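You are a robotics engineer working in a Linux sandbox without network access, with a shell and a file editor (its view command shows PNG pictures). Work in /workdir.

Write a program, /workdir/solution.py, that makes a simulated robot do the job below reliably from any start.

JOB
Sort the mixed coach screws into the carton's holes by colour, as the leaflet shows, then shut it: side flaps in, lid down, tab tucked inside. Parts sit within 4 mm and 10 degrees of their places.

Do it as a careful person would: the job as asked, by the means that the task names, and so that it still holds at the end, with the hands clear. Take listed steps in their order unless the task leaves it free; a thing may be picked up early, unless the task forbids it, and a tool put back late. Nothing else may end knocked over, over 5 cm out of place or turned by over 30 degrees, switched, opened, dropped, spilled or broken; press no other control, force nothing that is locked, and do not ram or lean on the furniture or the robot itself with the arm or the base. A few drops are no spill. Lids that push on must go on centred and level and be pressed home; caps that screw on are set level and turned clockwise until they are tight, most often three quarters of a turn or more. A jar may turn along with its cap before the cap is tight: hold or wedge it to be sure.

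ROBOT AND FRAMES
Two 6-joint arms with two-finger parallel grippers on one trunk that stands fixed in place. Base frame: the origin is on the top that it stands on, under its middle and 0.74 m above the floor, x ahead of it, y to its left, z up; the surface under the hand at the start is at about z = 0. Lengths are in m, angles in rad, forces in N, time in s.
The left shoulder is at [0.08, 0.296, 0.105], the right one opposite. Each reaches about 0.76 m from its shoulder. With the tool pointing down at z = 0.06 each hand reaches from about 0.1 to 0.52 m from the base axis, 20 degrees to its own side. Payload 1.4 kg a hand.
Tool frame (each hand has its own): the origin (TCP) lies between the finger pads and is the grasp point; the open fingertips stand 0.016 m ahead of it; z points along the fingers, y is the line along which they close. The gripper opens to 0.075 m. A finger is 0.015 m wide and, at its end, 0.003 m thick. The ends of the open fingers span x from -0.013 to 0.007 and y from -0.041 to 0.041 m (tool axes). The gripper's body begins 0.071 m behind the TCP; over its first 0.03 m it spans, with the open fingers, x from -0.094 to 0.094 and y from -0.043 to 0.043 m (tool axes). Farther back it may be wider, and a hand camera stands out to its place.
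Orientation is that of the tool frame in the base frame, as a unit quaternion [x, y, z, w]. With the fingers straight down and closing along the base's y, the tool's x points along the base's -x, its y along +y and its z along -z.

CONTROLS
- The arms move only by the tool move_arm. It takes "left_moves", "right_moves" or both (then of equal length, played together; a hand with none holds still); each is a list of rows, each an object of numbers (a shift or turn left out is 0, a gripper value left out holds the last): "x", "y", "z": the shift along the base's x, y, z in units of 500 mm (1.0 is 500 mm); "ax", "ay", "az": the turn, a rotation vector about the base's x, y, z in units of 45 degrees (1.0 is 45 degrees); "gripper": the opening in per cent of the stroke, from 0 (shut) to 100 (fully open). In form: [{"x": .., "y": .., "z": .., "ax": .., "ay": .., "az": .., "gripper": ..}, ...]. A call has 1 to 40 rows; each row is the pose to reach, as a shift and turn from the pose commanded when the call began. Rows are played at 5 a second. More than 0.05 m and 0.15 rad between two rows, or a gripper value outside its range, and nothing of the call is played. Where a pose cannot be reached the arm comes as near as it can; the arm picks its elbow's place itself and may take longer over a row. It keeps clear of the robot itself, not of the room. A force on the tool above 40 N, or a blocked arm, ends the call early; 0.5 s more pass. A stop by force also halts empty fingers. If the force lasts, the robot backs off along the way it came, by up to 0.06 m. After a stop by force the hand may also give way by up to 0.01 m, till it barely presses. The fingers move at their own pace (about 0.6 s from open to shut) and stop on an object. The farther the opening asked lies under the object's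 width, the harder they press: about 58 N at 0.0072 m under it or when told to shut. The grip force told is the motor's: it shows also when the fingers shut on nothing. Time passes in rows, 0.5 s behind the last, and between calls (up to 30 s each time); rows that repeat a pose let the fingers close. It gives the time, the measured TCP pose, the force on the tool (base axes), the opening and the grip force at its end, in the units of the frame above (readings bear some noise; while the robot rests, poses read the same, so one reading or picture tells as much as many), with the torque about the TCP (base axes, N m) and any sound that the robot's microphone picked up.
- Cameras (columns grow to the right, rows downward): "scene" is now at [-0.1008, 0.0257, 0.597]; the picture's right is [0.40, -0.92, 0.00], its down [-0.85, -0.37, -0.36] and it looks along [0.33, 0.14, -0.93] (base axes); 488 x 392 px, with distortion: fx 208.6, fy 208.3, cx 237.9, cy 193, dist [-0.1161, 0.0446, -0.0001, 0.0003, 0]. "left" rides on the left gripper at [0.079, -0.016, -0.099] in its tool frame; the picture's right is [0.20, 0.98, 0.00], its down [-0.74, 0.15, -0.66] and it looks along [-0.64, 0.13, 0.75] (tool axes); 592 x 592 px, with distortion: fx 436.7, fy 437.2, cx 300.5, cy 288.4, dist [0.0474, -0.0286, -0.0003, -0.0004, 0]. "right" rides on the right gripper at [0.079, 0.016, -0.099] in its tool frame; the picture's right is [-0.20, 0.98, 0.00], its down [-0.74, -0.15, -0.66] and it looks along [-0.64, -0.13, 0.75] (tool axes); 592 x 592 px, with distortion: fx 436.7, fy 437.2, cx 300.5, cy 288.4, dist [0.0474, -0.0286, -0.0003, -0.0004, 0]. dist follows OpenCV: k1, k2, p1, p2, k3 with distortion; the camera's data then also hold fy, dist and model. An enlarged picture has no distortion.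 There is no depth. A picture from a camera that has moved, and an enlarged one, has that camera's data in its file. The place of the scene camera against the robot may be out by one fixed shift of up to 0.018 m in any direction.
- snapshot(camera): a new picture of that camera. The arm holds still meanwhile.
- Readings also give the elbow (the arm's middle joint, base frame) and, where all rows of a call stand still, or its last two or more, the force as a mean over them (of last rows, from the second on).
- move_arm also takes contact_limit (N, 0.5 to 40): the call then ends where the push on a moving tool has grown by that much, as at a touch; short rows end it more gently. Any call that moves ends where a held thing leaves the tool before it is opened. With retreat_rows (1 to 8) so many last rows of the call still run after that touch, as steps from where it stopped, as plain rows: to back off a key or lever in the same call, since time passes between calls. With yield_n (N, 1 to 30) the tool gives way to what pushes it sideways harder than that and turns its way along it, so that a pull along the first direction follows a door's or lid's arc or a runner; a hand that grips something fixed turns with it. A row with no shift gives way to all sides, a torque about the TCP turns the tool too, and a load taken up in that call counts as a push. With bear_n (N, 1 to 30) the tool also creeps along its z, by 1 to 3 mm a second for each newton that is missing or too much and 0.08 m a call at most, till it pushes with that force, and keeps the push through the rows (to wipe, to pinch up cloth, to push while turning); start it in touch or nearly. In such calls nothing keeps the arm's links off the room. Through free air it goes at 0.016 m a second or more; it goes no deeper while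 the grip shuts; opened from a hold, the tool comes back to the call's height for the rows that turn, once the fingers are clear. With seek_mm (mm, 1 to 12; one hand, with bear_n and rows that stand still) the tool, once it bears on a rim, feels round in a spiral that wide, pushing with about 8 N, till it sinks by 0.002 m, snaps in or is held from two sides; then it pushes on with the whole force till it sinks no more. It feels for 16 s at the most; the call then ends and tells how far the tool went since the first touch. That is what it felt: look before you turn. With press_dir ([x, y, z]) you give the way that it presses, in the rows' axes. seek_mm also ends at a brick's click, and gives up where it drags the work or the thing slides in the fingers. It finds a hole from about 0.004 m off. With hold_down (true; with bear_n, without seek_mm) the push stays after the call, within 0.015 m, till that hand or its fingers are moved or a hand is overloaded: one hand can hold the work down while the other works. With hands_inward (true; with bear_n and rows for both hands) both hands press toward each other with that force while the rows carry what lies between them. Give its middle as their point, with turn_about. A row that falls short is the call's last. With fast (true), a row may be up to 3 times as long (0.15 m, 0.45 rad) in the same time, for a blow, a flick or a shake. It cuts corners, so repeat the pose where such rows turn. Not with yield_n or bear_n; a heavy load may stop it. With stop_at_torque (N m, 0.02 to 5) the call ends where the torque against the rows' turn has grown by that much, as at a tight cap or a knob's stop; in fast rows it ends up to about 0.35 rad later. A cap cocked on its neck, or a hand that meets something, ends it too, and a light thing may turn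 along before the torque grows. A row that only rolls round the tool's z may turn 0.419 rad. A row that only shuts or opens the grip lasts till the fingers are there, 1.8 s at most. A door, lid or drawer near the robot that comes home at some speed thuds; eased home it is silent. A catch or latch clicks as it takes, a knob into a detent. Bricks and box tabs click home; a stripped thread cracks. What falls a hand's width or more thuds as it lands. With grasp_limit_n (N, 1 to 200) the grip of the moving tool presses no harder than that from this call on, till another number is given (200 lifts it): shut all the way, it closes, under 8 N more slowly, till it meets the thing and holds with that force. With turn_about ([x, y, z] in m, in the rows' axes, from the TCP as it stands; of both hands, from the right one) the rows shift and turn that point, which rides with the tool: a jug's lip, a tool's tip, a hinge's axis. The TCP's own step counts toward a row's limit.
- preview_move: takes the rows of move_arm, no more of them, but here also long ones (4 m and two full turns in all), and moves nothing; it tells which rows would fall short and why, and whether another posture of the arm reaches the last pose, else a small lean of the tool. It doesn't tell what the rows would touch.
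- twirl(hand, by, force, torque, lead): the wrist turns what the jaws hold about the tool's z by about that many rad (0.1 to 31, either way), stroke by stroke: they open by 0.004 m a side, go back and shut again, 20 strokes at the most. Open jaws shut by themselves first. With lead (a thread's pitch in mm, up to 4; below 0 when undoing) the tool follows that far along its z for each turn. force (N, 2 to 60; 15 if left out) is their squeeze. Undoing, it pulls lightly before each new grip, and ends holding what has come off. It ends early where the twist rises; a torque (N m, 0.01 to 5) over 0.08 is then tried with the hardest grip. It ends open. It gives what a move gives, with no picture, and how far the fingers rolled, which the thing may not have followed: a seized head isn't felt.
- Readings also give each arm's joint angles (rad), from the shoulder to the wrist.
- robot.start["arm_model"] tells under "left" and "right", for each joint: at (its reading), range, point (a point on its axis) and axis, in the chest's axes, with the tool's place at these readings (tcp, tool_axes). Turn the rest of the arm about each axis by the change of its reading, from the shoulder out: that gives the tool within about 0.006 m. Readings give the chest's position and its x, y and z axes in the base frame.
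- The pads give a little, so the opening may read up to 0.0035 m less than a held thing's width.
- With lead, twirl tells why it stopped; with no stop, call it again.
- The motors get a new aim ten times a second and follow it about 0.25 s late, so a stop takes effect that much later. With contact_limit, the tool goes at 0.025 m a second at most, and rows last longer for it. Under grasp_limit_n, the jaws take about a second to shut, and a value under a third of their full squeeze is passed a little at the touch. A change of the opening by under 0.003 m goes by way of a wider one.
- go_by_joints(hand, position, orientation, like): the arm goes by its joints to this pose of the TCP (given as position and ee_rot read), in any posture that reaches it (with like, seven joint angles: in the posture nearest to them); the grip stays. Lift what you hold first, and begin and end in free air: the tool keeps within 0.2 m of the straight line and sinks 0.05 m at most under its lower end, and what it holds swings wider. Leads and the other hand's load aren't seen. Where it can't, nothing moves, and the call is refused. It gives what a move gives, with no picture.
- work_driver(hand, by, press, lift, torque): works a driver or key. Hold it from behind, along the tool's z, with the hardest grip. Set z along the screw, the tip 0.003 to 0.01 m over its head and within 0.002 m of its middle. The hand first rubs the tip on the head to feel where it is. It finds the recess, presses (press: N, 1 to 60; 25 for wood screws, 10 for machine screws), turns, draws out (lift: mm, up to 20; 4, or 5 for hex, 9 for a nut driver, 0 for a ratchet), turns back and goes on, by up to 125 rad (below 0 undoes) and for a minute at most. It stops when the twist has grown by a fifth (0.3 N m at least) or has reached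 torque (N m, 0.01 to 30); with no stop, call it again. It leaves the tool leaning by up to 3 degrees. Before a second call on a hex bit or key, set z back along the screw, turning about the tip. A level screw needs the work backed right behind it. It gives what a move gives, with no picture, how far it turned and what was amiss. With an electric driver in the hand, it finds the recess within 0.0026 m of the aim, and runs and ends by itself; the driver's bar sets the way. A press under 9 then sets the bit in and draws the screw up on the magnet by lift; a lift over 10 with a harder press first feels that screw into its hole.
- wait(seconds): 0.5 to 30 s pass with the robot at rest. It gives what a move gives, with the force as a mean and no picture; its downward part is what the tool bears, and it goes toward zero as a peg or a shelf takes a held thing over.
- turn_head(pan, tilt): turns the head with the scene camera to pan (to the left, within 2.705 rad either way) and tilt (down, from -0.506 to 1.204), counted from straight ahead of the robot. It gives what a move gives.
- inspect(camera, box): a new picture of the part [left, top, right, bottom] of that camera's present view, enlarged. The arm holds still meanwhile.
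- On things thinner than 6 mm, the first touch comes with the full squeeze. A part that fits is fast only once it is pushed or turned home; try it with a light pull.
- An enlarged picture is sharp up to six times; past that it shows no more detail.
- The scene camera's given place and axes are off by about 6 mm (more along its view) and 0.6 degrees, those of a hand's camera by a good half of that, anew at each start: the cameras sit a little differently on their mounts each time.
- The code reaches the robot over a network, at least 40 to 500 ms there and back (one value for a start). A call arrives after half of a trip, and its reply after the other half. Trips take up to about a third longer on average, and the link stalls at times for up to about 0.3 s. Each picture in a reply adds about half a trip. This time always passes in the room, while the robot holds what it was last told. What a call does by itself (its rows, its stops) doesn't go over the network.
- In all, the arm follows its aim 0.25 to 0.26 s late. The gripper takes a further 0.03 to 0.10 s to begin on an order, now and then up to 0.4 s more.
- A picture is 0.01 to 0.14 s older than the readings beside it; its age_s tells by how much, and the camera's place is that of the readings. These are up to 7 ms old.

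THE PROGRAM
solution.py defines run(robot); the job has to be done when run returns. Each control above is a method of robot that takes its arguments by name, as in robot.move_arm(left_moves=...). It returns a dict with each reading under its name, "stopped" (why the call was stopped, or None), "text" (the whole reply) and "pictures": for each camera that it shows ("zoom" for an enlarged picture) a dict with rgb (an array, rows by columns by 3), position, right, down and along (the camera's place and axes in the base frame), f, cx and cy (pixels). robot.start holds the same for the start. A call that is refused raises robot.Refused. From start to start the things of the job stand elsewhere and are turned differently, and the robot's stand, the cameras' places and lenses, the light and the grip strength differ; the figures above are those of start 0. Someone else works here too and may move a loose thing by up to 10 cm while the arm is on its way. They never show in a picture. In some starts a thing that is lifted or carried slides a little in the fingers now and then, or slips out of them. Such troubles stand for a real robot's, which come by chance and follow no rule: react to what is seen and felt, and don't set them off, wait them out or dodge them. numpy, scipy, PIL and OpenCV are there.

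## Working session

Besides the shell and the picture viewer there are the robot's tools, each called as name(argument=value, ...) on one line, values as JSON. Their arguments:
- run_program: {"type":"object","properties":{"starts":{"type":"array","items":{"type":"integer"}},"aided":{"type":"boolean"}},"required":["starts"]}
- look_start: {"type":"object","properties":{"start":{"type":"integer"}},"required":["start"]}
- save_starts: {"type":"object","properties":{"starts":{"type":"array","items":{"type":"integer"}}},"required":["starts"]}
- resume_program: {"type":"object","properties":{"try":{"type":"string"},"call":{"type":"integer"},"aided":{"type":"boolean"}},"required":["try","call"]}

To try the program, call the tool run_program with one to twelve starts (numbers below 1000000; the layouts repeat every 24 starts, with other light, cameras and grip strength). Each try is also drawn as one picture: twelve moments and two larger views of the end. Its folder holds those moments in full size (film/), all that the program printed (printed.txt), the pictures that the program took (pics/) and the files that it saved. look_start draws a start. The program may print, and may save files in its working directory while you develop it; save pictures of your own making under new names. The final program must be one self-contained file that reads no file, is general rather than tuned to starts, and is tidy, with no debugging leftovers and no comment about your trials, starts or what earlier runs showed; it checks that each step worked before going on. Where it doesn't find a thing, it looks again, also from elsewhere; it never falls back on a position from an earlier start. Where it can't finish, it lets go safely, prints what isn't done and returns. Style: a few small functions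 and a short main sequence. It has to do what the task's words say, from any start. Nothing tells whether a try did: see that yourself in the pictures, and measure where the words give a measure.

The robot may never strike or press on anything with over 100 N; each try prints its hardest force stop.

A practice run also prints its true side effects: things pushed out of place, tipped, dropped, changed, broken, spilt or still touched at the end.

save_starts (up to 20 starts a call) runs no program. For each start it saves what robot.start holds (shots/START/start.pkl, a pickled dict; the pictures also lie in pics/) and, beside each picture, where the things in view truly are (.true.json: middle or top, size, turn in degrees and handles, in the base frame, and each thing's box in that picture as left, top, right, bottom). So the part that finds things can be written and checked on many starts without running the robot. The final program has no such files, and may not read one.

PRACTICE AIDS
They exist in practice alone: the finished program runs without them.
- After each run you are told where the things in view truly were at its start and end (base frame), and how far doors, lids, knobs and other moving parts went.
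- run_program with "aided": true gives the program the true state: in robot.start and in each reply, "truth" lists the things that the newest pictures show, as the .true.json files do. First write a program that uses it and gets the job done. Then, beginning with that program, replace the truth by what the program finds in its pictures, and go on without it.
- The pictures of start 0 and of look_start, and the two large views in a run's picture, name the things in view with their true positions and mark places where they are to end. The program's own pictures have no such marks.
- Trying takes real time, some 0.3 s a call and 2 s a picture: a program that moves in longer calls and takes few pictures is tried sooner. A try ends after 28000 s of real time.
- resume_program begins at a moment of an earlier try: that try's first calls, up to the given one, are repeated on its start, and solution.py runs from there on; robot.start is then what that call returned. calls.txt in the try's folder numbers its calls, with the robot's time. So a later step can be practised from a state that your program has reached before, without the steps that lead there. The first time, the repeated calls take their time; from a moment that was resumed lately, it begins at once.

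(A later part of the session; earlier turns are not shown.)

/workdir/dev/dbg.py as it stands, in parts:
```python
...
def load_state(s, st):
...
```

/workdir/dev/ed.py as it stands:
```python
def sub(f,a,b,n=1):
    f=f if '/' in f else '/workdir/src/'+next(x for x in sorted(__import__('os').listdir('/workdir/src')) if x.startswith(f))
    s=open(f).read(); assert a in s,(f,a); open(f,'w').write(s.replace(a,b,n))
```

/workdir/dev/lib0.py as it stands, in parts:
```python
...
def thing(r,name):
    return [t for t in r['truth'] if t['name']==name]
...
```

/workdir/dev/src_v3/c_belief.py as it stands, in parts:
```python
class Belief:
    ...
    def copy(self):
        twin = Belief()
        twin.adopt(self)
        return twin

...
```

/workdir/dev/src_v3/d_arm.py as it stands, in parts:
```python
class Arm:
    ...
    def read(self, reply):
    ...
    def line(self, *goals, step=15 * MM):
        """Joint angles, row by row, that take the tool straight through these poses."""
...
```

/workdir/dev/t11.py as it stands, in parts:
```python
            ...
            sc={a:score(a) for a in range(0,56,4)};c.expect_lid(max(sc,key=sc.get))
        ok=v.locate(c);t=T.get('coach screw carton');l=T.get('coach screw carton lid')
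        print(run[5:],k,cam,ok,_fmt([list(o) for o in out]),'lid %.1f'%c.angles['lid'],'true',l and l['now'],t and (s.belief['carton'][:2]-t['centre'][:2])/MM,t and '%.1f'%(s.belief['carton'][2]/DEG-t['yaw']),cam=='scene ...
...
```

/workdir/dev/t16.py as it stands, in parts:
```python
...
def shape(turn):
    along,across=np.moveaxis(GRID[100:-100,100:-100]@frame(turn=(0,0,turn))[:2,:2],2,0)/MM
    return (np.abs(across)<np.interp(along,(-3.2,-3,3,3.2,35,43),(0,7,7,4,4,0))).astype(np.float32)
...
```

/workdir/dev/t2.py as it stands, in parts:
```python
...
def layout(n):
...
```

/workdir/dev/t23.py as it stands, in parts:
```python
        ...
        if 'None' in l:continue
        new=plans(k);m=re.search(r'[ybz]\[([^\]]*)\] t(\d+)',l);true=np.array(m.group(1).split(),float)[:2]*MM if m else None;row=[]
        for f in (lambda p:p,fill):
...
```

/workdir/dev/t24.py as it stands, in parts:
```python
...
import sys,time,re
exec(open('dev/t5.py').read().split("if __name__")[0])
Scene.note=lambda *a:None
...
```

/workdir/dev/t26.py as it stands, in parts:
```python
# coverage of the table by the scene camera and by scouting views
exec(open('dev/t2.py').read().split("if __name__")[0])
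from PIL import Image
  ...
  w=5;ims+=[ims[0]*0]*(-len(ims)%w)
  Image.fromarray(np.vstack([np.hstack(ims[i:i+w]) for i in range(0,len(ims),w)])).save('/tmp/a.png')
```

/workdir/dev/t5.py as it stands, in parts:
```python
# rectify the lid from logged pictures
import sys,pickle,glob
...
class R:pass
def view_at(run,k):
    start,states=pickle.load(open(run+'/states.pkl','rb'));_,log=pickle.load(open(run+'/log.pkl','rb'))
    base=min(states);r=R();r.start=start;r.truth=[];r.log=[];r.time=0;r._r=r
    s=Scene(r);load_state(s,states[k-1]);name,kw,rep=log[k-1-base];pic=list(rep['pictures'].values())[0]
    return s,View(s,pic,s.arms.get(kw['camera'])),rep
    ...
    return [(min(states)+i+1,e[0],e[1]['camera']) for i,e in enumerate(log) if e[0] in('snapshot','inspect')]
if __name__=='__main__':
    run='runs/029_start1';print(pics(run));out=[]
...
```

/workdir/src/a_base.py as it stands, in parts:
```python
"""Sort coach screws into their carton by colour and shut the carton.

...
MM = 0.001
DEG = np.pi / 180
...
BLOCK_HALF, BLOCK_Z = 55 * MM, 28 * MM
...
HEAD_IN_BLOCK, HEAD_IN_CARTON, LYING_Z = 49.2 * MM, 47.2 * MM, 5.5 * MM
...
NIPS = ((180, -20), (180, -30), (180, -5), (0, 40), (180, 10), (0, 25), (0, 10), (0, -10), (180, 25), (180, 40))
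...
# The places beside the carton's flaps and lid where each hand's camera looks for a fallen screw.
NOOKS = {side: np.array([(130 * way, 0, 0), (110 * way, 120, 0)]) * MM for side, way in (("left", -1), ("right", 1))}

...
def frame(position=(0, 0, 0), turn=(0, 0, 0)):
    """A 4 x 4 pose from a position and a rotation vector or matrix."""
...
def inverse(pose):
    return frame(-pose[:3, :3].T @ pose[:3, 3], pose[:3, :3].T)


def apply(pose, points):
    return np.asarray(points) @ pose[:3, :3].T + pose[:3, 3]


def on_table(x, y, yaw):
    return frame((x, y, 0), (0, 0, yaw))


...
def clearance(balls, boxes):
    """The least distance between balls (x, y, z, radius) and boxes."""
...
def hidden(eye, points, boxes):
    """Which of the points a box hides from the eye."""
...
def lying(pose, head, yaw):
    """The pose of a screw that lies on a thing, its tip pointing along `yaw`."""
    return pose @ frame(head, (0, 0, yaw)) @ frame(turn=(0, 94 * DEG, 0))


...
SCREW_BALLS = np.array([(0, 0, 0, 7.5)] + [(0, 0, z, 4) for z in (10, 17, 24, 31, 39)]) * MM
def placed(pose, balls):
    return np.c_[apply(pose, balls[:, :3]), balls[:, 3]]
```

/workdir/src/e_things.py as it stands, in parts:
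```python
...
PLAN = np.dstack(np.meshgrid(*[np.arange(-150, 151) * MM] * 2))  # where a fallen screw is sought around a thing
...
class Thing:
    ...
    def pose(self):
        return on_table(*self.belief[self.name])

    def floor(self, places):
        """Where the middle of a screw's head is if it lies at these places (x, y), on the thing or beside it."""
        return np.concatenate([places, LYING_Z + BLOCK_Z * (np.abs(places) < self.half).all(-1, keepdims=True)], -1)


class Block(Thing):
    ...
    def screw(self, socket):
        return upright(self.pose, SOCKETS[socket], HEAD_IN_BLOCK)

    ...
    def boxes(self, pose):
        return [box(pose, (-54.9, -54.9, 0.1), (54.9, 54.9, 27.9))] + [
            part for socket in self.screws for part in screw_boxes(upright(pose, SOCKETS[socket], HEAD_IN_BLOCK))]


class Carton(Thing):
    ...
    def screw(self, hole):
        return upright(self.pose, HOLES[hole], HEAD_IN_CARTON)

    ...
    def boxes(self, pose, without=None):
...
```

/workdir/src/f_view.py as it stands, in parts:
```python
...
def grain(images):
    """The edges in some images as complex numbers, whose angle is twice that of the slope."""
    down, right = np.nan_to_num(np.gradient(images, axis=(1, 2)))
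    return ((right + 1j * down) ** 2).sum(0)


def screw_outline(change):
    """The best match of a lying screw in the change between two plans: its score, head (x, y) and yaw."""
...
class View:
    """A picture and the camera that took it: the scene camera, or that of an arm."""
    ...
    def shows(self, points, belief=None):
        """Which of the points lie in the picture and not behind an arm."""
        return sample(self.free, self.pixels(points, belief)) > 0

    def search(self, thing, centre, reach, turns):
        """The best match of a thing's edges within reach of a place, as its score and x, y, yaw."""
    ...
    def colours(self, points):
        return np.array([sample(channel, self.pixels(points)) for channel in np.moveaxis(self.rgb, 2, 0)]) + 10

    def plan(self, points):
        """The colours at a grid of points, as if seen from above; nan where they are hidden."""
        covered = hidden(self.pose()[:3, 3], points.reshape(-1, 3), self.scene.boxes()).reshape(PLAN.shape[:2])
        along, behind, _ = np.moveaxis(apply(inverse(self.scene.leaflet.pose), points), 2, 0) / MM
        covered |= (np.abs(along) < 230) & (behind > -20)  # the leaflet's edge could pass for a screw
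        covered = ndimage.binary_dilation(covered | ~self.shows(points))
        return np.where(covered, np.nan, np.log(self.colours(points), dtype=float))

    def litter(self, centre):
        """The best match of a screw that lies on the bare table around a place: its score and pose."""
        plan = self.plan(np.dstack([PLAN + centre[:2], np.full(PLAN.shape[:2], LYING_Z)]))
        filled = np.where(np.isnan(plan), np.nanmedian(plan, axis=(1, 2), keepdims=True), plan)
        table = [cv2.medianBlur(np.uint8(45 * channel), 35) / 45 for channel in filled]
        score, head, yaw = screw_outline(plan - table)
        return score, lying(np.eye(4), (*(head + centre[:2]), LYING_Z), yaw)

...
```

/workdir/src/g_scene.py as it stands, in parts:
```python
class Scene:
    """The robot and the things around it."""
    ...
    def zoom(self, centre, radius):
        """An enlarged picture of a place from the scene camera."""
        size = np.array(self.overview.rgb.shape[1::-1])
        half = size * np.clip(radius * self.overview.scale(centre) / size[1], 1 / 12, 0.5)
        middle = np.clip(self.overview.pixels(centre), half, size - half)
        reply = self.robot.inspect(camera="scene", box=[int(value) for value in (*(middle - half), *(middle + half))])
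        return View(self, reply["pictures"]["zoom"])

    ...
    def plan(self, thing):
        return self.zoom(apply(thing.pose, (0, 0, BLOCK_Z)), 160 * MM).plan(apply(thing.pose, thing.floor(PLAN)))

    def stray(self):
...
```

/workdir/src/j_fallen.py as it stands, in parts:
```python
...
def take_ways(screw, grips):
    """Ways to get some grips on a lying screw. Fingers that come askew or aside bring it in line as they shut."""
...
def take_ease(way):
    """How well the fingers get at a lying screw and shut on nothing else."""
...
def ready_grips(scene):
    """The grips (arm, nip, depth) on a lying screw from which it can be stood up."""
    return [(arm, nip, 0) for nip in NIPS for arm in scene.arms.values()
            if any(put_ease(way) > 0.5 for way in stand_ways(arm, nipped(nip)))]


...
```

```bash
cd /workdir; for d in runs/056_*; do echo == $d; grep "DROP\|litter\|TROUBLE\|STOP\|Error" $d/notes.txt | cut -c1-220; done
```

```text
== runs/056_start105
#35 t64 DROP at [244.33 -14.85  51.6 ]
#50 t90 DROP at [228.35 -51.96  62.78]
#70 t128 DROP at [298.76 244.68  57.64]
#86 t152 DROP at [292.53 263.69  69.82]
#94 t157 litter scene camera [195.02 274.61] 1.92 [293.84 278.86   4.1 ] y[299 226   5] t86 y109.0 y[259  -4   5] t86 y-61.0 b[304 279   5] t86 y-154.0 z[252 -56   5] t86 y-39.0
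#95 t157 litter scene camera [301.14 215.14] 1.91 [292.12 277.86   4.1 ] y[299 226   5] t86 y109.0 y[259  -4   5] t86 y-61.0 b[304 279   5] t86 y-154.0 z[252 -56   5] t86 y-39.0
#96 t157 litter scene camera [106.92  29.99] 1.38 [ 86.75 124.74   4.1 ] y[299 226   5] t86 y109.0 y[259  -4   5] t86 y-61.0 b[304 279   5] t86 y-154.0 z[252 -56   5] t86 y-39.0
#97 t157 litter scene camera [226.6    8.15] 1.96 [251.33  -3.83   4.1 ] y[299 226   5] t86 y109.0 y[259  -4   5] t86 y-61.0 b[304 279   5] t86 y-154.0 z[252 -56   5] t86 y-39.0
#103 t207 litter left [194.71 274.26] 1.99 [294.53 280.51   4.1 ] y[299 226   5] t86 y109.0 y[259  -4   5] t86 y-61.0 b[304 279   5] t86 y-154.0 z[252 -56   5] t86 y-39.0
#105 t214 litter left [300.83 214.78] 1.97 [290.01 224.53   4.1 ] y[299 226   5] t86 y109.0 y[259  -4   5] t86 y-61.0 b[304 279   5] t86 y-154.0 z[252 -56   5] t86 y-39.0
#112 t234 litter right [106.85  29.57] 1.25 [240.5   -9.87   4.1 ] y[299 226   5] t86 y109.0 y[259  -4   5] t86 y-61.0 b[304 279   5] t86 y-154.0 z[252 -56   5] t86 y-39.0
#114 t239 litter right [226.52   7.69] 1.8 [249.24  -7.28   4.1 ] y[299 226   5] t86 y109.0 y[259  -4   5] t86 y-61.0 b[304 279   5] t86 y-154.0 z[252 -56   5] t86 y-39.0
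    raise SystemError('enough')
SystemError: enough
== runs/056_start109
#38 t79 DROP at [290.53 -32.57  65.9 ]
#53 t108 DROP at [218.75 -39.2   65.6 ]
#72 t152 DROP at [321.32 204.17  64.86]
#87 t180 DROP at [318.42 256.71  66.12]
#95 t186 litter scene camera [167.26 243.69] 1.88 [305.37 274.58   4.1 ] y[294 -47   5] t86 y13.0 b[316 267   5] t86 y-130.0 z[251 -42   5] t86 y-124.0
#96 t186 litter scene camera [285.82 216.4 ] 2.06 [304.93 275.29   4.1 ] y[294 -47   5] t86 y13.0 b[316 267   5] t86 y-130.0 z[251 -42   5] t86 y-124.0
#97 t186 litter scene camera [151.4  -15.83] 1.99 [288.24 -39.56   4.1 ] y[294 -47   5] t86 y13.0 b[316 267   5] t86 y-130.0 z[251 -42   5] t86 y-124.0
#98 t186 litter scene camera [272.4   -3.19] 2.02 [288.23 -39.92   4.1 ] y[294 -47   5] t86 y13.0 b[316 267   5] t86 y-130.0 z[251 -42   5] t86 y-124.0
#104 t238 litter left [166.69 243.22] 1.81 [301.97 277.39   4.1 ] y[330 186   5] t86 y-179.0 y[294 -47   5] t86 y13.0 b[316 267   5] t86 y-130.0 z[251 -42   5] t86 y-124.0
#106 t244 litter left [285.23 215.88] 1.69 [320.23 196.83   4.1 ] y[330 186   5] t86 y-179.0 y[294 -47   5] t86 y13.0 b[316 267   5] t86 y-130.0 z[251 -42   5] t86 y-124.0
#113 t264 litter right [151.01 -16.35] 1.21 [242.73 -39.37   4.1 ] y[330 186   5] t86 y-179.0 y[294 -47   5] t86 y13.0 b[316 267   5] t86 y-130.0 z[251 -42   5] t86 y-124.0
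#115 t270 litter right [272.02  -3.82] 1.44 [287.86 -39.55   4.1 ] y[330 186   5] t86 y-179.0 y[294 -47   5] t86 y13.0 b[316 267   5] t86 y-130.0 z[251 -42   5] t86 y-124.0
    raise SystemError('enough')
SystemError: enough
== runs/056_start112
#36 t71 DROP at [244.5  -14.1   59.18]
#52 t98 DROP at [124.2   28.6   57.98]
#71 t140 DROP at [272.95 272.27  64.13]
#84 t166 DROP at [276.31 298.85  58.75]
#92 t172 litter scene camera [250.12 276.81] 1.65 [283.84 294.83   4.1 ] y[284 299   5] t86 y-58.0 y[244 -30   5] t86 y40.0 b[132  31   5] t86 y-51.0 z[245 292   5] t86 y93.0
#93 t172 litter scene camera [354.12 213.7 ] 1.65 [285.85 295.73   4.1 ] y[284 299   5] t86 y-58.0 y[244 -30   5] t86 y40.0 b[132  31   5] t86 y-51.0 z[245 292   5] t86 y93.0
#94 t172 litter scene camera [153.62  35.38] 2.03 [246.52 -34.51   4.1 ] y[284 299   5] t86 y-58.0 y[244 -30   5] t86 y40.0 b[132  31   5] t86 y-51.0 z[245 292   5] t86 y93.0
#95 t172 litter scene camera [272.48   9.41] 2.01 [246.37 -34.48   4.1 ] y[284 299   5] t86 y-58.0 y[244 -30   5] t86 y40.0 b[132  31   5] t86 y-51.0 z[245 292   5] t86 y93.0
#101 t222 litter left [250.83 277.1 ] 1.89 [285.55 299.13   4.1 ] y[284 299   5] t86 y-58.0 y[244 -30   5] t86 y40.0 b[132  31   5] t86 y-51.0 z[245 292   5] t86 y93.0
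#103 t227 litter left [354.72 213.79] 0.611 [380.06 154.35   4.1 ] y[284 299   5] t86 y-58.0 y[244 -30   5] t86 y40.0 b[132  31   5] t86 y-51.0
#110 t247 litter right [153.93  36.16] 1.97 [133.1   28.44   4.1 ] y[284 299   5] t86 y-58.0 y[244 -30   5] t86 y40.0 b[132  31   5] t86 y-51.0
#112 t254 litter right [272.74   9.98] 0.977 [178.99  78.81   4.1 ] y[284 299   5] t86 y-58.0 y[244 -30   5] t86 y40.0 b[132  31   5] t86 y-51.0
    raise SystemError('enough')
SystemError: enough
== runs/056_start75
#35 t73 DROP at [236.91  -7.06  63.04]
#48 t98 DROP at [317.72  36.51  65.95]
#69 t142 DROP at [312.55 318.38  61.02]
#81 t169 DROP at [315.48 277.16  63.75]
#89 t175 litter scene camera [172.96 275.02] 1.66 [128.96 189.06   4.1 ] y[322 336   5] t86 y-173.0 y[238   0   5] t86 y-77.0 b[338  18   5] t86 y165.0 z[315 263   5] t86 y-101.0
#90 t175 litter scene camera [294.14 264.29] 1.06 [183.98 297.56   4.1 ] y[322 336   5] t86 y-173.0 y[238   0   5] t86 y-77.0 b[338  18   5] t86 y165.0 z[315 263   5] t86 y-101.0
#91 t175 litter scene camera [192.92  15.78] 2.12 [329.38  16.43   4.1 ] y[322 336   5] t86 y-173.0 y[238   0   5] t86 y-77.0 b[338  18   5] t86 y165.0 z[315 263   5] t86 y-101.0
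#92 t175 litter scene camera [311.03  44.94] 2.1 [329.49  16.58   4.1 ] y[322 336   5] t86 y-173.0 y[238   0   5] t86 y-77.0 b[338  18   5] t86 y165.0 z[315 263   5] t86 y-101.0
#98 t228 litter left [173.61 275.05] 0.809 [180.35 331.18   4.1 ] y[322 336   5] t86 y-173.0 y[238   0   5] t86 y-77.0 b[338  18   5] t86 y165.0 z[315 263   5] t86 y-101.0
#100 t236 litter left [294.77 264.12] 0.973 [277.03 169.25   4.1 ] y[322 336   5] t86 y-173.0 y[238   0   5] t86 y-77.0 b[338  18   5] t86 y165.0 z[315 263   5] t86 y-101.0
#107 t256 litter right [193.32  15.82] 2 [230.97  -2.72   4.1 ] y[322 336   5] t86 y-173.0 y[238   0   5] t86 y-77.0 b[338  18   5] t86 y165.0 z[315 263   5] t86 y-101.0
#109 t262 litter right [311.5   44.71] 1.52 [197.55  63.71   4.1 ] y[322 336   5] t86 y-173.0 y[238   0   5] t86 y-77.0 b[338  18   5] t86 y165.0 z[315 263   5] t86 y-101.0
    raise SystemError('enough')
SystemError: enough
== runs/056_start78
#38 t66 DROP at [236.77  15.47  62.86]
#53 t92 DROP at [161.6   37.63  60.34]
#71 t126 DROP at [287.52 295.82  60.73]
#87 t147 DROP at [321.18 281.83  56.98]
#95 t152 litter scene camera [257.94 293.42] 1.06 [166.97 227.15   4.1 ] y[302 274   5] t86 y33.0 y[231   1   5] t86 y-114.0 b[169  33  19] t38 y162.0 z[326 294   5] t86 y178.0
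#96 t152 litter scene camera [353.84 218.56] 0.887 [221.56 321.54   4.1 ] y[302 274   5] t86 y33.0 y[231   1   5] t86 y-114.0 b[169  33  19] t38 y162.0 z[326 294   5] t86 y178.0
#97 t152 litter scene camera [133.82  64.97] 1.31 [223.64   5.71   4.1 ] y[302 274   5] t86 y33.0 y[231   1   5] t86 y-114.0 b[169  33  19] t38 y162.0 z[326 294   5] t86 y178.0
#98 t152 litter scene camera [248.81  25.25] 1.26 [223.63   6.     4.1 ] y[302 274   5] t86 y33.0 y[231   1   5] t86 y-114.0 b[169  33  19] t38 y162.0 z[326 294   5] t86 y178.0
#104 t201 litter left [258.06 292.43] 1.86 [292.62 280.77   4.1 ] y[302 274   5] t86 y33.0 y[231   1   5] t86 y-114.0 b[169  33  19] t38 y162.0 z[326 294   5] t86 y178.0
#106 t208 litter left [353.84 217.41] 0.705 [487.5  117.85   4.1 ] y[231   1   5] t86 y-114.0 b[169  33  19] t38 y162.0 z[326 294   5] t86 y178.0
#113 t227 litter right [133.6   64.24] 1.02 [134.94 121.79   4.1 ] y[231   1   5] t86 y-114.0 b[169  33  19] t38 y162.0 z[326 294   5] t86 y178.0
#115 t233 litter right [248.51  24.3 ] 0.988 [226.33   7.05   4.1 ] y[231   1   5] t86 y-114.0 b[169  33  19] t38 y162.0 z[326 294   5] t86 y178.0
    raise SystemError('enough')
SystemError: enough
```

```bash
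cd /workdir; cat > dev/t27.py <<'E'
# litter views of runs: collect (view, middle, true screws in the belief's frame)
exec(open('dev/t5.py').read().split("if __name__")[0]);Scene.note=lambda *a:None
import re
from PIL import Image
def cases(run):
    run=glob.glob('runs/'+run+'*')[0];start,log=pickle.load(open(run+'/log.pkl','rb'));start,states=pickle.load(open(run+'/states.pkl','rb'))
    L=[l for l in open(run+'/notes.txt') if ' litter ' in l];T={}
    for _,_,rep in log[int(L[0].split()[0][1:])-1:]:
        for t in rep.get('truth',[]):
            if t['name']=='coach screw carton':C=on_table(*t['centre'][:2],t['yaw']*DEG)
            if t['name'].endswith('coach screw') and t.get('tilt',0)>60:T[tuple(np.round(t['centre'],2))]=t
    for l in L:
        k=int(l.split()[0][1:]);r=R();r.start=start;r.truth=[];r.log=[];r.time=0;r._r=r;s=Scene(r);load_state(s,states[k-1])
        name,kw,rep=log[k-1];v=View(s,list(rep['pictures'].values())[0],s.arms.get(kw['camera']))
        mid=np.array(re.search(r'\[([^\]]*)\]',l).group(1).split(),float)*MM
        yield run[5:]+':%d'%k,v,mid,[(t['name'][0],apply(s.carton.pose@inverse(C),t['centre'])) for t in T.values()]
if __name__=='__main__':
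    rows=[]
    for run in sys.argv[1:]:
        a,b=[],[]
        for name,v,mid,T in cases(run):
            P=np.dstack([PLAN+mid[:2],np.full(PLAN.shape[:2],LYING_Z)]);raw=np.moveaxis(v.colours(P)-10,0,2).clip(0,255)
            m=np.isnan(v.plan(P)[0]);im=raw.copy();im[m]=im[m]*(.5,.3,.5)+(60,0,60);im=im.astype(np.uint8).copy();sc,screw=v.litter(mid)
            px=lambda p:tuple(int(x) for x in (p[:2]-mid[:2])/MM+150)
            for c,p in T:cv2.circle(im,px(p),28,(0,255,0),1)
            cv2.line(im,px(screw[:3,3]),px(apply(screw,(0,0,.043))),(255,0,0),1)
            im=np.ascontiguousarray(np.rot90(im,1)[:,::-1]);cv2.putText(im,'%s %.2f'%(name[4:],sc),(3,14),0,.5,(255,255,0),1);a.append(im)
        rows+=[np.hstack(a[:4]),np.hstack(a[4:8])]
    Image.fromarray(np.vstack(rows)).save('/tmp/a.png')
E
python3 dev/t27.py 056_start75 056_start78
```

```text
(no output)
```

View /tmp/a.png

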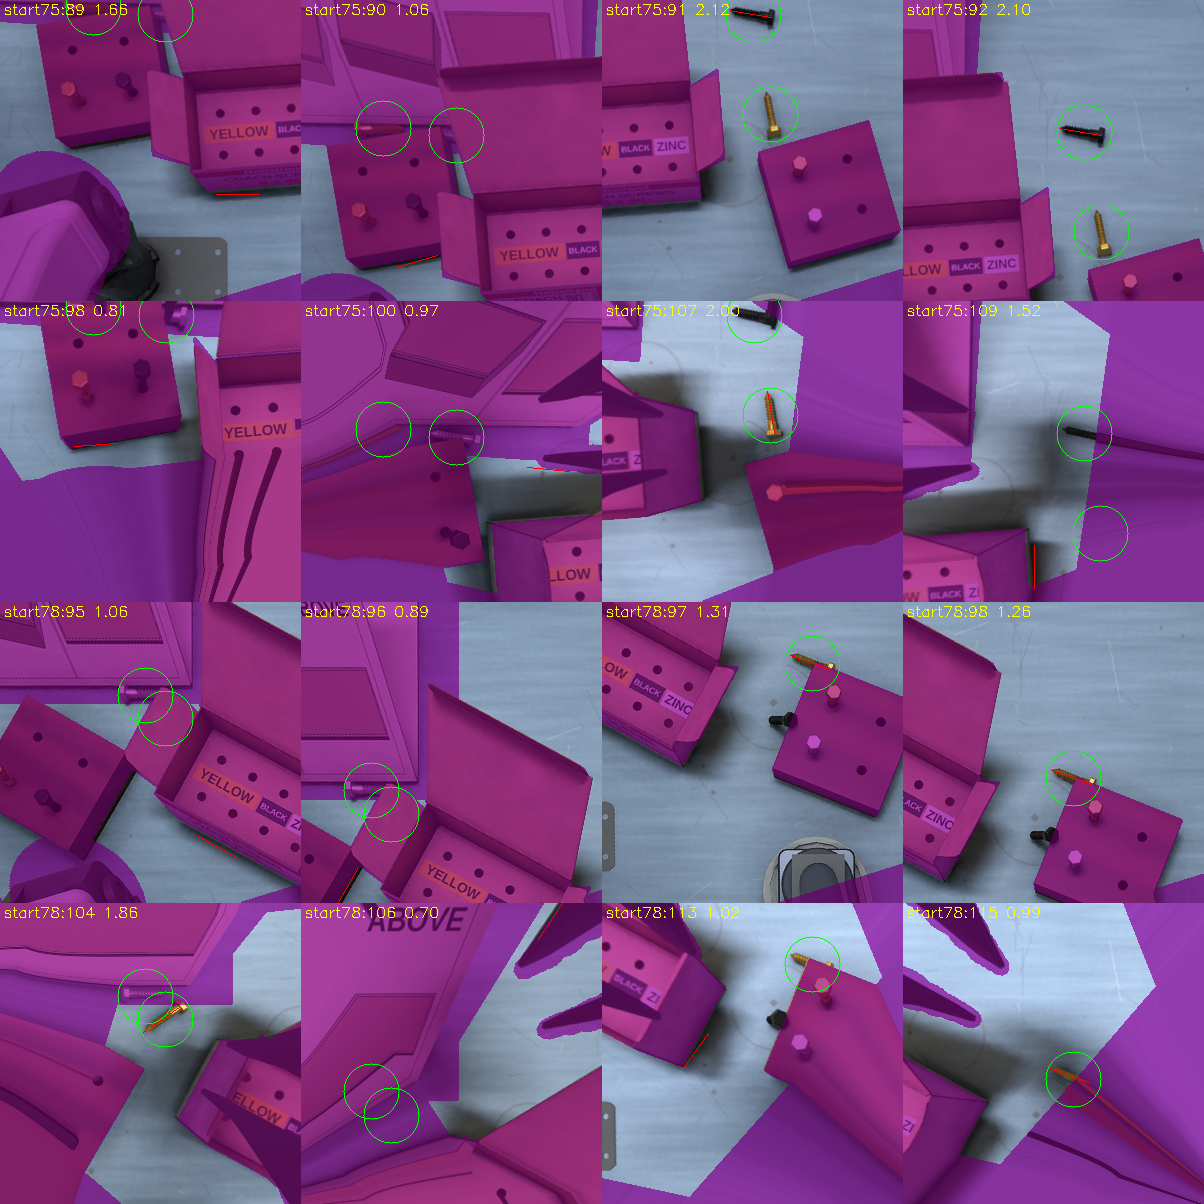

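```bash
cd /workdir; python3 - <<'E'
exec(open('/workdir/dev/ed.py').read())
sub('f','''        along, behind, _ = np.moveaxis(apply(inverse(self.scene.leaflet.pose), points), 2, 0) / MM
        covered |= (np.abs(along) < 230) & (behind > -20)  # the leaflet's edge could pass for a screw
''','')
sub('g','''        return self.zoom(apply(thing.pose, (0, 0, BLOCK_Z)), 160 * MM).plan(apply(thing.pose, thing.floor(PLAN)))
''','''        """A plan of a thing and the table around it, but for the leaflet's edge, which could pass for a screw."""
        view, points = self.zoom(apply(thing.pose, (0, 0, BLOCK_Z)), 160 * MM), apply(thing.pose, thing.floor(PLAN))
        along, behind, _ = np.moveaxis(apply(inverse(self.leaflet.pose), points), 2, 0) / MM
        return np.where((np.abs(along) < 230) & (behind > -20), np.nan, view.plan(points))
''')
E
cat > dev/t28.py <<'E'
# positive and false scores of litter variants
exec(open('dev/t27.py').read().split("if __name__")[0])
import os
if not os.path.exists('/tmp/lit.pkl'):
    D=[]
    for run in sorted(glob.glob('runs/056*')):
        for name,v,mid,T in cases(run[5:]):
            P=np.dstack([PLAN+mid[:2],np.full(PLAN.shape[:2],LYING_Z)]);D.append((name[4:],v.names[-1][0],v.plan(P).astype(np.float32),[(c,(p-np.r_[mid,0])[:2]) for c,p in T]))
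    pickle.dump(D,open('/tmp/lit.pkl','wb'))
D=pickle.load(open('/tmp/lit.pkl','rb'))
def maps(change):
    change = change - np.nanmedian(change, axis=(1, 2), keepdims=True)
    tint = np.nan_to_num(np.clip(np.linalg.norm(change - 0.8 * change.mean(0), axis=0) / 0.12 - 1, -1, 1))
    edges, best = grain(change) / (np.abs(grain(change)) + 0.01), None
    for yaw in np.arange(0, 360, 10) * DEG:
        along, across = np.moveaxis(PLAN[100:-100, 100:-100] @ frame(turn=(0, 0, yaw))[:2, :2], 2, 0) / MM
        along=along+20
        shape = np.abs(across) < np.interp(along, (-3.2, -3, 3, 3.2, 35, 43), (0, 7, 7, 4, 4, 0))
        shape = cv2.GaussianBlur(shape / shape.sum(), None, 0.7)
        outline = 1.5 * grain([shape]) / np.abs(grain([shape])).sum()
        scores = sum(cv2.filter2D(image.astype(np.float32), -1, model, borderType=cv2.BORDER_CONSTANT) for image, model in ((tint, shape), (edges.real, outline.real), (edges.imag, outline.imag)))
        best=scores if best is None else np.maximum(best,scores)
    return best
def near(plan,k,grow):
    m=np.isnan(plan[0])
    if grow:m=ndimage.binary_dilation(m,iterations=grow)
    idx=ndimage.distance_transform_edt(m,return_distances=False,return_indices=True);f=plan[:,idx[0],idx[1]]
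    return np.where(m,np.nan,plan-[cv2.medianBlur(np.uint8(45*c),k)/45 for c in f])
V={'n35':lambda p:near(p,35,0),'n35g2':lambda p:near(p,35,2),'n25g2':lambda p:near(p,27,2),'n45g2':lambda p:near(p,45,2)}
if __name__=='__main__':
  for vn,f in V.items():
    pos,neg={},[]
    for name,cam,plan,T in D:
        M=maps(f(plan));far=np.ones(M.shape,bool)
        for c,p in T:
            d=np.linalg.norm(PLAN-p,axis=2);far&=d>.045
            if (d<.008).any():
                key=name.split(':')[0][5:]+c+'%d'%[x[0] for x in enumerate(T) if x[1][1] is p][0];pos[key]=max(pos.get(key,-9),M[d<.008].max())
        neg.append((M[far].max(),name+cam,np.unravel_index(np.where(far,M,-9).argmax(),M.shape)))
    print(vn,'pos',' '.join('%s %.2f'%kv for kv in sorted(pos.items(),key=lambda kv:kv[1])));print('   neg',' '.join('%.2f %s %d,%d;'%(a,b,*c) for a,b,c in sorted(neg)[::-1][:8]))
E
rm -f /tmp/lit.pkl; python3 dev/t28.py
```

```text
Traceback (most recent call last):
  File "/workdir/dev/t28.py", line 2, in <module>
    exec(open('dev/t27.py').read().split("if __name__")[0])
    ~~~~^^^^^^^^^^^^^^^^^^^^^^^^^^^^^^^^^^^^^^^^^^^^^^^^^^^
  File "<string>", line 2
    exec(open('dev/t5.py').read().split("
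                                        ^
SyntaxError: unterminated string literal (detected at line 2)
```

```bash
cd /workdir; sed -i '2s/split("if __name__")/split("\\nif __name__")/' dev/t28.py; rm -f /tmp/lit.pkl; python3 dev/t28.py
```

```text
n35 pos 112z3 0.72 75z3 0.83 78z2 0.87 109z2 1.21 105z3 1.21 78y1 1.29 75y0 1.59 78y0 1.76 112y1 1.86 109y0 1.88 109b1 1.88 105y1 1.95 105y0 1.96 109y3 1.97 75y1 2.01 112b2 2.01 112y0 2.03 105b2 2.03 75b2 2.14
   neg 1.49 start75:98l 257,296; 1.13 start75:109r 169,36; 1.08 start78:113r 116,196; 1.07 start75:89s 253,296; 1.07 start78:95s 204,216; 1.06 start78:96s 275,120; 1.05 start78:97s 121,22; 1.03 start105:105l 161,36;
n35g2 pos 75z3 0.54 112z3 0.72 78z2 0.78 78y1 1.01 105z3 1.21 109z2 1.21 75y0 1.37 78y0 1.76 112y1 1.86 109y0 1.88 109b1 1.88 105y1 1.95 105y0 1.96 109y3 1.97 112b2 1.99 75y1 2.01 112y0 2.02 105b2 2.03 75b2 2.14
   neg 1.35 start75:98l 258,296; 1.05 start75:89s 253,296; 1.02 start78:97s 121,20; 0.99 start78:96s 275,120; 0.99 start78:95s 204,216; 0.97 start112:94s 143,15; 0.94 start105:96s 149,45; 0.91 start112:92s 278,221;
n25g2 pos 75z3 0.46 112z3 0.68 78z2 0.78 78y1 1.01 105z3 1.11 109z2 1.11 75y0 1.29 78y0 1.74 109b1 1.79 112y1 1.85 109y0 1.86 105y1 1.93 109y3 1.95 112b2 1.95 105y0 1.95 112y0 2.00 75y1 2.00 105b2 2.01 75b2 2.13
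   neg 1.30 start75:98l 258,296; 1.01 start75:89s 253,296; 1.01 start78:97s 121,20; 1.00 start78:96s 275,120; 0.98 start112:94s 143,15; 0.98 start78:95s 204,216; 0.93 start105:96s 151,46; 0.84 start75:90s 265,177;
n45g2 pos 75z3 0.55 112z3 0.77 78z2 0.78 78y1 1.02 105z3 1.24 109z2 1.26 75y0 1.43 78y0 1.76 112y1 1.86 109y0 1.89 109b1 1.89 105y1 1.96 109y3 1.97 105y0 1.97 112b2 2.01 75y1 2.02 105b2 2.03 112y0 2.03 75b2 2.14
   neg 1.42 start75:98l 258,296; 1.09 start75:89s 253,296; 1.01 start78:97s 121,20; 0.99 start78:95s 243,218; 0.97 start112:103l 154,119; 0.96 start105:96s 147,41; 0.95 start78:96s 275,120; 0.95 start112:94s 143,15;
```

```bash
cd /workdir; cat > dev/t29.py <<'E'
exec(open('dev/t28.py').read().split("\nif __name__")[0])
tiles=[]
def crop(name,plan,r,c,label):
    res=near(plan,35,1);out=[]
    for x in (np.exp(plan)-10,128+200*res):
        x=np.pad(np.moveaxis(x,0,2),((40,40),(40,40),(0,0)),constant_values=np.nan)[r:r+80,c:c+80]
        x=np.where(np.isnan(x),(90,0,90),x).clip(0,255).astype(np.uint8);out.append(cv2.resize(x,None,fx=2,fy=2))
    im=np.vstack(out);cv2.putText(im,label,(2,12),0,.42,(255,255,0),1);tiles.append(im)
for name,cam,plan,T in D:
    for c,p in T:
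        col,row=(p/MM+150).astype(int)
        if c=='z' and 5<row<295 and 5<col<295 and np.isfinite(plan[0,row-5:row+5,col-5:col+5]).mean()>.3:crop(name,plan,row,col,name[5:]+cam+' z')
for a in 'start75:98l 258,296; start75:89s 253,296; start78:97s 121,20; start78:96s 275,120; start78:95s 204,216; start112:94s 143,15; start105:96s 149,45; start112:92s 278,221; start75:109r 169,36'.split('; '):
    n,rc=a.split();d=[d for d in D if d[0]+d[1]==n][0];crop(n,d[2],*map(int,rc.split(',')),n[5:]+' F')
tiles+=[tiles[0]*0]*(-len(tiles)%9)
Image.fromarray(np.vstack([np.hstack(tiles[i:i+9]) for i in range(0,len(tiles),9)])).save('/tmp/a.png')
E
python3 dev/t29.py
```

```text
(no output)
```

View /tmp/a.png

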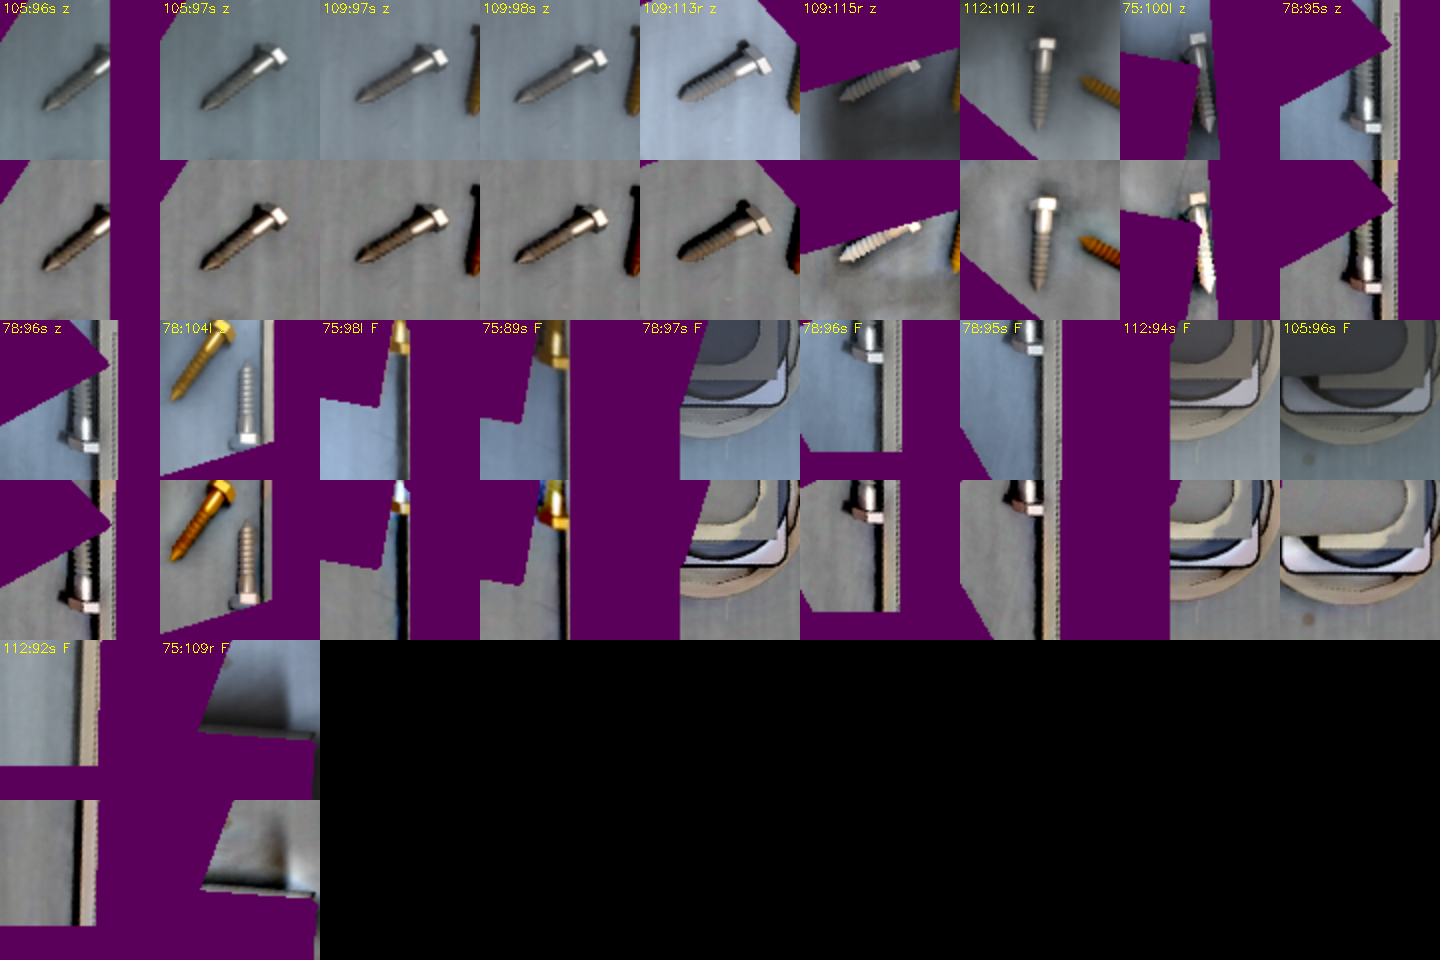

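```bash
cd /workdir; python3 - <<'E'
exec(open('/workdir/dev/ed.py').read())
sub('g','''        """A plan of a thing and the table around it, but for the leaflet's edge, which could pass for a screw."""
        view, points = self.zoom(apply(thing.pose, (0, 0, BLOCK_Z)), 160 * MM), apply(thing.pose, thing.floor(PLAN))
        along, behind, _ = np.moveaxis(apply(inverse(self.leaflet.pose), points), 2, 0) / MM
        return np.where((np.abs(along) < 230) & (behind > -20), np.nan, view.plan(points))
''','''        return self.zoom(apply(thing.pose, (0, 0, BLOCK_Z)), 160 * MM).plan(apply(thing.pose, thing.floor(PLAN)))
''')
sub('f','''        covered = ndimage.binary_dilation(covered | ~self.shows(points))
''','''        along, behind, _ = np.moveaxis(apply(inverse(self.scene.leaflet.pose), points), 2, 0) / MM
        covered |= (np.abs(along) < 230) & (behind > -10)  # the leaflet's edge could pass for a screw
        covered = ndimage.binary_dilation(covered | ~self.shows(points))
''')
E
cat > dev/t30.py <<'E'
exec(open('dev/t27.py').read().split("\nif __name__")[0])
D=[]
def add(name,v,mid,T):
    P=np.dstack([PLAN+mid[:2],np.full(PLAN.shape[:2],LYING_Z)]);D.append((name,v.names[-1][0],v.plan(P).astype(np.float32),[(c,(p-np.r_[mid,0])[:2]) for c,p in T],mid))
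for run in sorted(glob.glob('runs/056*')):
    for name,v,mid,T in cases(run[5:]):add(name[4:],v,mid,T)
rng=np.random.default_rng(0)
for run in sorted(glob.glob('runs/055*')):
    start,log=pickle.load(open(run+'/log.pkl','rb'));start,states=pickle.load(open(run+'/states.pkl','rb'))
    for k,(name,kw,rep) in enumerate(log):
        if name=='snapshot' and kw['camera']!='scene' and 30<k<200 and rng.random()<.4:
            r=R();r.start=start;r.truth=[];r.log=[];r.time=0;r._r=r;s=Scene(r);load_state(s,states[k+1]);v=View(s,rep['pictures'][kw['camera']],s.arms[kw['camera']])
            if s.arms[kw['camera']].held is not None:continue
            E=v.pose();d=E[:3,:3]@(0,-.2,1);add('start%s:%d'%(run[14:],k+1),v,(E[:3,3]-d*E[2,3]/d[2])[:2],[])
pickle.dump(D,open('/tmp/lit.pkl','wb'));print(len(D))
E
python3 dev/t30.py; python3 - <<'E'
s=open('dev/t28.py').read()
s=s.replace("for name,cam,plan,T in D:\n        M=","for name,cam,plan,T,mid in D:\n        plan=np.where((PLAN+mid)[...,0]<.075,np.nan,plan) if 1 else plan\n        M=")
s=s[:s.index("V={")]+"V={'g1':lambda p:near(p,35,1),'g1x1.5':lambda p:1.5*near(p,35,1),'g2x1.5':lambda p:1.5*near(p,35,2),'g2x2':lambda p:2*near(p,35,2)}\n"+s[s.index("if __name__=='__main__':\n  for"):]
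open('dev/t28.py','w').write(s)
E
python3 dev/t28.py
```

```text
57
g1 pos 75y0 0.00 75z3 0.23 78z2 0.49 112z3 0.71 78y1 1.12 109z2 1.21 105z3 1.21 78y0 1.75 112y1 1.86 109b1 1.88 109y0 1.88 105y1 1.95 109y3 1.96 105y0 1.96 112b2 2.00 75y1 2.01 112y0 2.02 105b2 2.03 75b2 2.14
   neg 0.90 start78:113r 117,196; 0.89 start105:105l 161,36; 0.88 start75:109r 168,36; 0.83 start109:192r 229,208; 0.80 start109:194r 246,214; 0.80 start78:97s 110,186; 0.77 start78:98s 150,72; 0.72 start78:104l 103,137;
g1x1.5 pos 75y0 0.00 75z3 0.25 78z2 0.65 112z3 1.12 78y1 1.17 105z3 1.62 109z2 1.65 78y0 1.86 112y1 1.91 109b1 1.93 109y0 1.96 105y1 2.02 105y0 2.02 109y3 2.03 112b2 2.06 105b2 2.07 75y1 2.09 112y0 2.09 75b2 2.17
   neg 1.43 start109:192r 229,208; 1.38 start105:105l 161,36; 1.38 start75:109r 168,36; 1.36 start109:194r 246,214; 1.26 start109:106l 131,37; 1.24 start78:104l 104,135; 1.24 start105:103l 113,112; 1.22 start112:101l 99,150;
g2x1.5 pos 75y0 0.00 75z3 0.21 78z2 0.62 78y1 1.05 112z3 1.12 105z3 1.62 109z2 1.65 78y0 1.86 112y1 1.91 109b1 1.93 109y0 1.96 105y1 2.02 105y0 2.02 109y3 2.03 112b2 2.05 105b2 2.07 75y1 2.08 112y0 2.09 75b2 2.17
   neg 1.38 start109:192r 229,208; 1.27 start109:194r 246,214; 1.24 start78:104l 104,136; 1.23 start109:106l 131,37; 1.19 start112:101l 100,149; 1.11 start105:103l 99,153; 1.09 start75:109r 169,36; 1.06 start109:104l 103,154;
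g2x2 pos 75y0 0.00 75z3 0.22 78z2 0.68 78y1 1.07 112z3 1.38 105z3 1.75 109z2 1.76 78y0 1.92 112y1 1.94 109b1 1.94 109y0 2.00 105y0 2.04 105y1 2.05 109y3 2.07 112b2 2.07 105b2 2.09 75y1 2.11 112y0 2.11 75b2 2.19
   neg 1.66 start109:192r 229,208; 1.53 start109:194r 246,214; 1.49 start109:106l 131,37; 1.46 start78:104l 104,136; 1.45 start112:101l 100,149; 1.38 start75:109r 168,44; 1.37 start105:103l 99,153; 1.36 start109:104l 103,154;
```

```bash
cd /workdir; python3 - <<'E'
exec(open('/workdir/dev/ed.py').read())
sub('f','''        filled = np.where(np.isnan(plan), np.nanmedian(plan, axis=(1, 2), keepdims=True), plan)
        table = [cv2.medianBlur(np.uint8(45 * channel), 35) / 45 for channel in filled]
        score, head, yaw = screw_outline(plan - table)
''','''        unseen = ndimage.binary_dilation(np.isnan(plan[0])) | (PLAN[..., 0] + centre[0] < 75 * MM)  # the robot's feet
        if unseen.all():
            return 0, None
        nearest = tuple(ndimage.distance_transform_edt(unseen, return_distances=False, return_indices=True))
        table = [cv2.medianBlur(np.uint8(45 * channel[nearest]), 35) / 45 for channel in plan]
        score, head, yaw = screw_outline(np.where(unseen, np.nan, plan - table))
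''')
sub('a','''(130 * way, 0, 0), (110 * way, 120, 0)''','''(150 * way, 10, 0), (120 * way, 110, 0)''')
E
cat > dev/t31.py <<'E'
# can screws on the table between the left block, the carton and the leaflet be taken?
exec(open('dev/t2.py').read().split("if __name__")[0])
from PIL import Image
ims=[];res=[]
for n in map(int,sys.argv[1:]):
    rng=np.random.default_rng(n);s=layout(n);b=max(s.blocks,key=lambda b:b.pose[1,3]);del b.screws[next(iter(b.screws))];ready=ready_grips(s)
    G=np.dstack(np.meshgrid(np.arange(.55,.0,-.0015),np.arange(.55,.0,-.0015),[.0055]))[...,[1,0,2]];P=G.reshape(-1,3)
    im=np.full((*G.shape[:2],3),200,np.uint8);im[hidden(np.array([.3,.3,100.]),P,s.boxes()).reshape(G.shape[:2])]=(150,120,90)
    px=lambda p:(int((.55-p[1])/.0015),int((.55-p[0])/.0015))
    for i in range(14):
        while True:
            share=rng.uniform(.15,.9);head=b.pose[:2,3]*(1-share)+apply(s.carton.pose,(-.04,.04,0))[:2]*share+rng.normal(size=2)*.045+(.03,0)
            screw=lying(np.eye(4),(*head,LYING_Z),rng.uniform(0,6.28))
            if clearance(placed(screw,SCREW_BALLS*(1,1,1,0.65)),s.boxes())>0 and apply(inverse(s.leaflet.pose),placed(screw,SCREW_BALLS)[:,:3])[:,1].max()<-.004:break
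        t0=time.time();r='R'
        if not any(take_ease(w)>0.15 for w in take_ways(screw,ready)):
            r='l' if any(take_ease(w)>0 for w in take_ways(screw,list(itertools.product(s.arms.values(),NIPS,(0,24,32))))) else 'X'
        res.append(r);col={'R':(0,160,0),'l':(0,0,255),'X':(255,0,0)}[r]
        cv2.line(im,px(screw[:3,3]),px(apply(screw,(0,0,.043))),col,3);cv2.circle(im,px(screw[:3,3]),4,col,-1)
    cv2.putText(im,str(n),(3,14),0,.5,(0,0,0),1);ims.append(im);print(n,''.join(res[-14:]),flush=True)
print(Counter(res));w=4;ims+=[ims[0]*0]*(-len(ims)%w)
Image.fromarray(np.vstack([np.hstack(ims[i:i+w]) for i in range(0,len(ims),w)])).save('/tmp/a.png')
E
time python3 dev/t31.py 9 13 16 3 6 0 11 20
```

```text
9 XllRlRXllRlRll
13 XRRllXlRRRRRlR
16 RRRllRRllllRRX
3 RXXXXXXXlXXXXX
6 llllllRllRlllR
Still running in the background as job /tmp/bash_jobs.1000/385c04649a23 (pid 13070).
```

View /tmp/a.png

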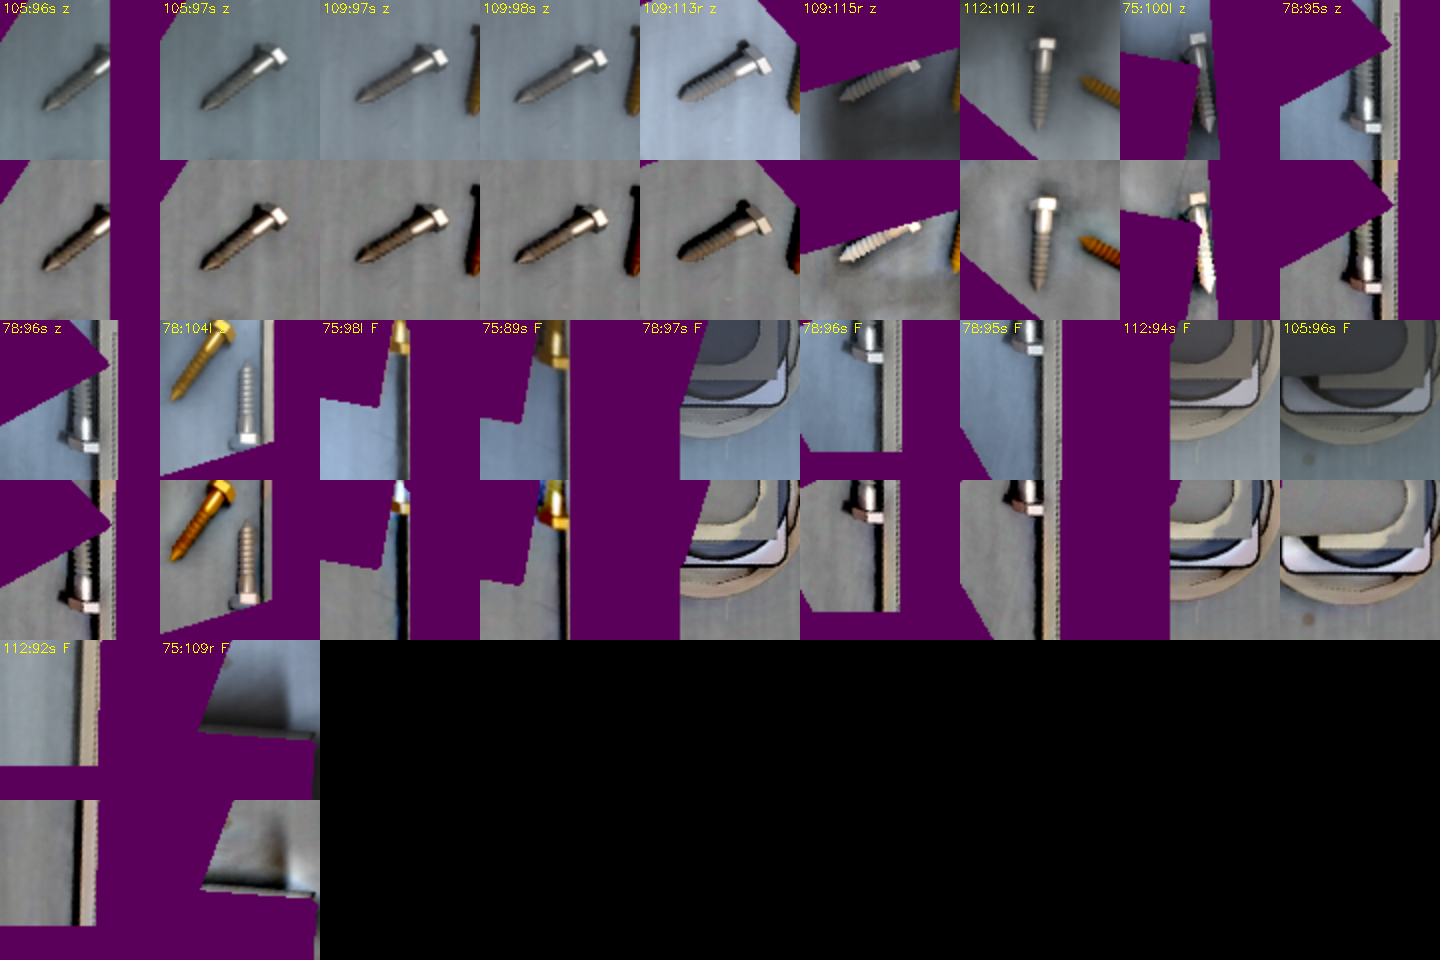

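```bash
cat /tmp/bash_jobs.1000/385c04649a23/stdout | tail -5
```

```text
6 llllllRllRlllR
0 lRlXXRXllRXXRR
11 RRRXRllllllllR
20 XllXXXRXlXXlXl
Counter({'l': 47, 'R': 34, 'X': 31})
```

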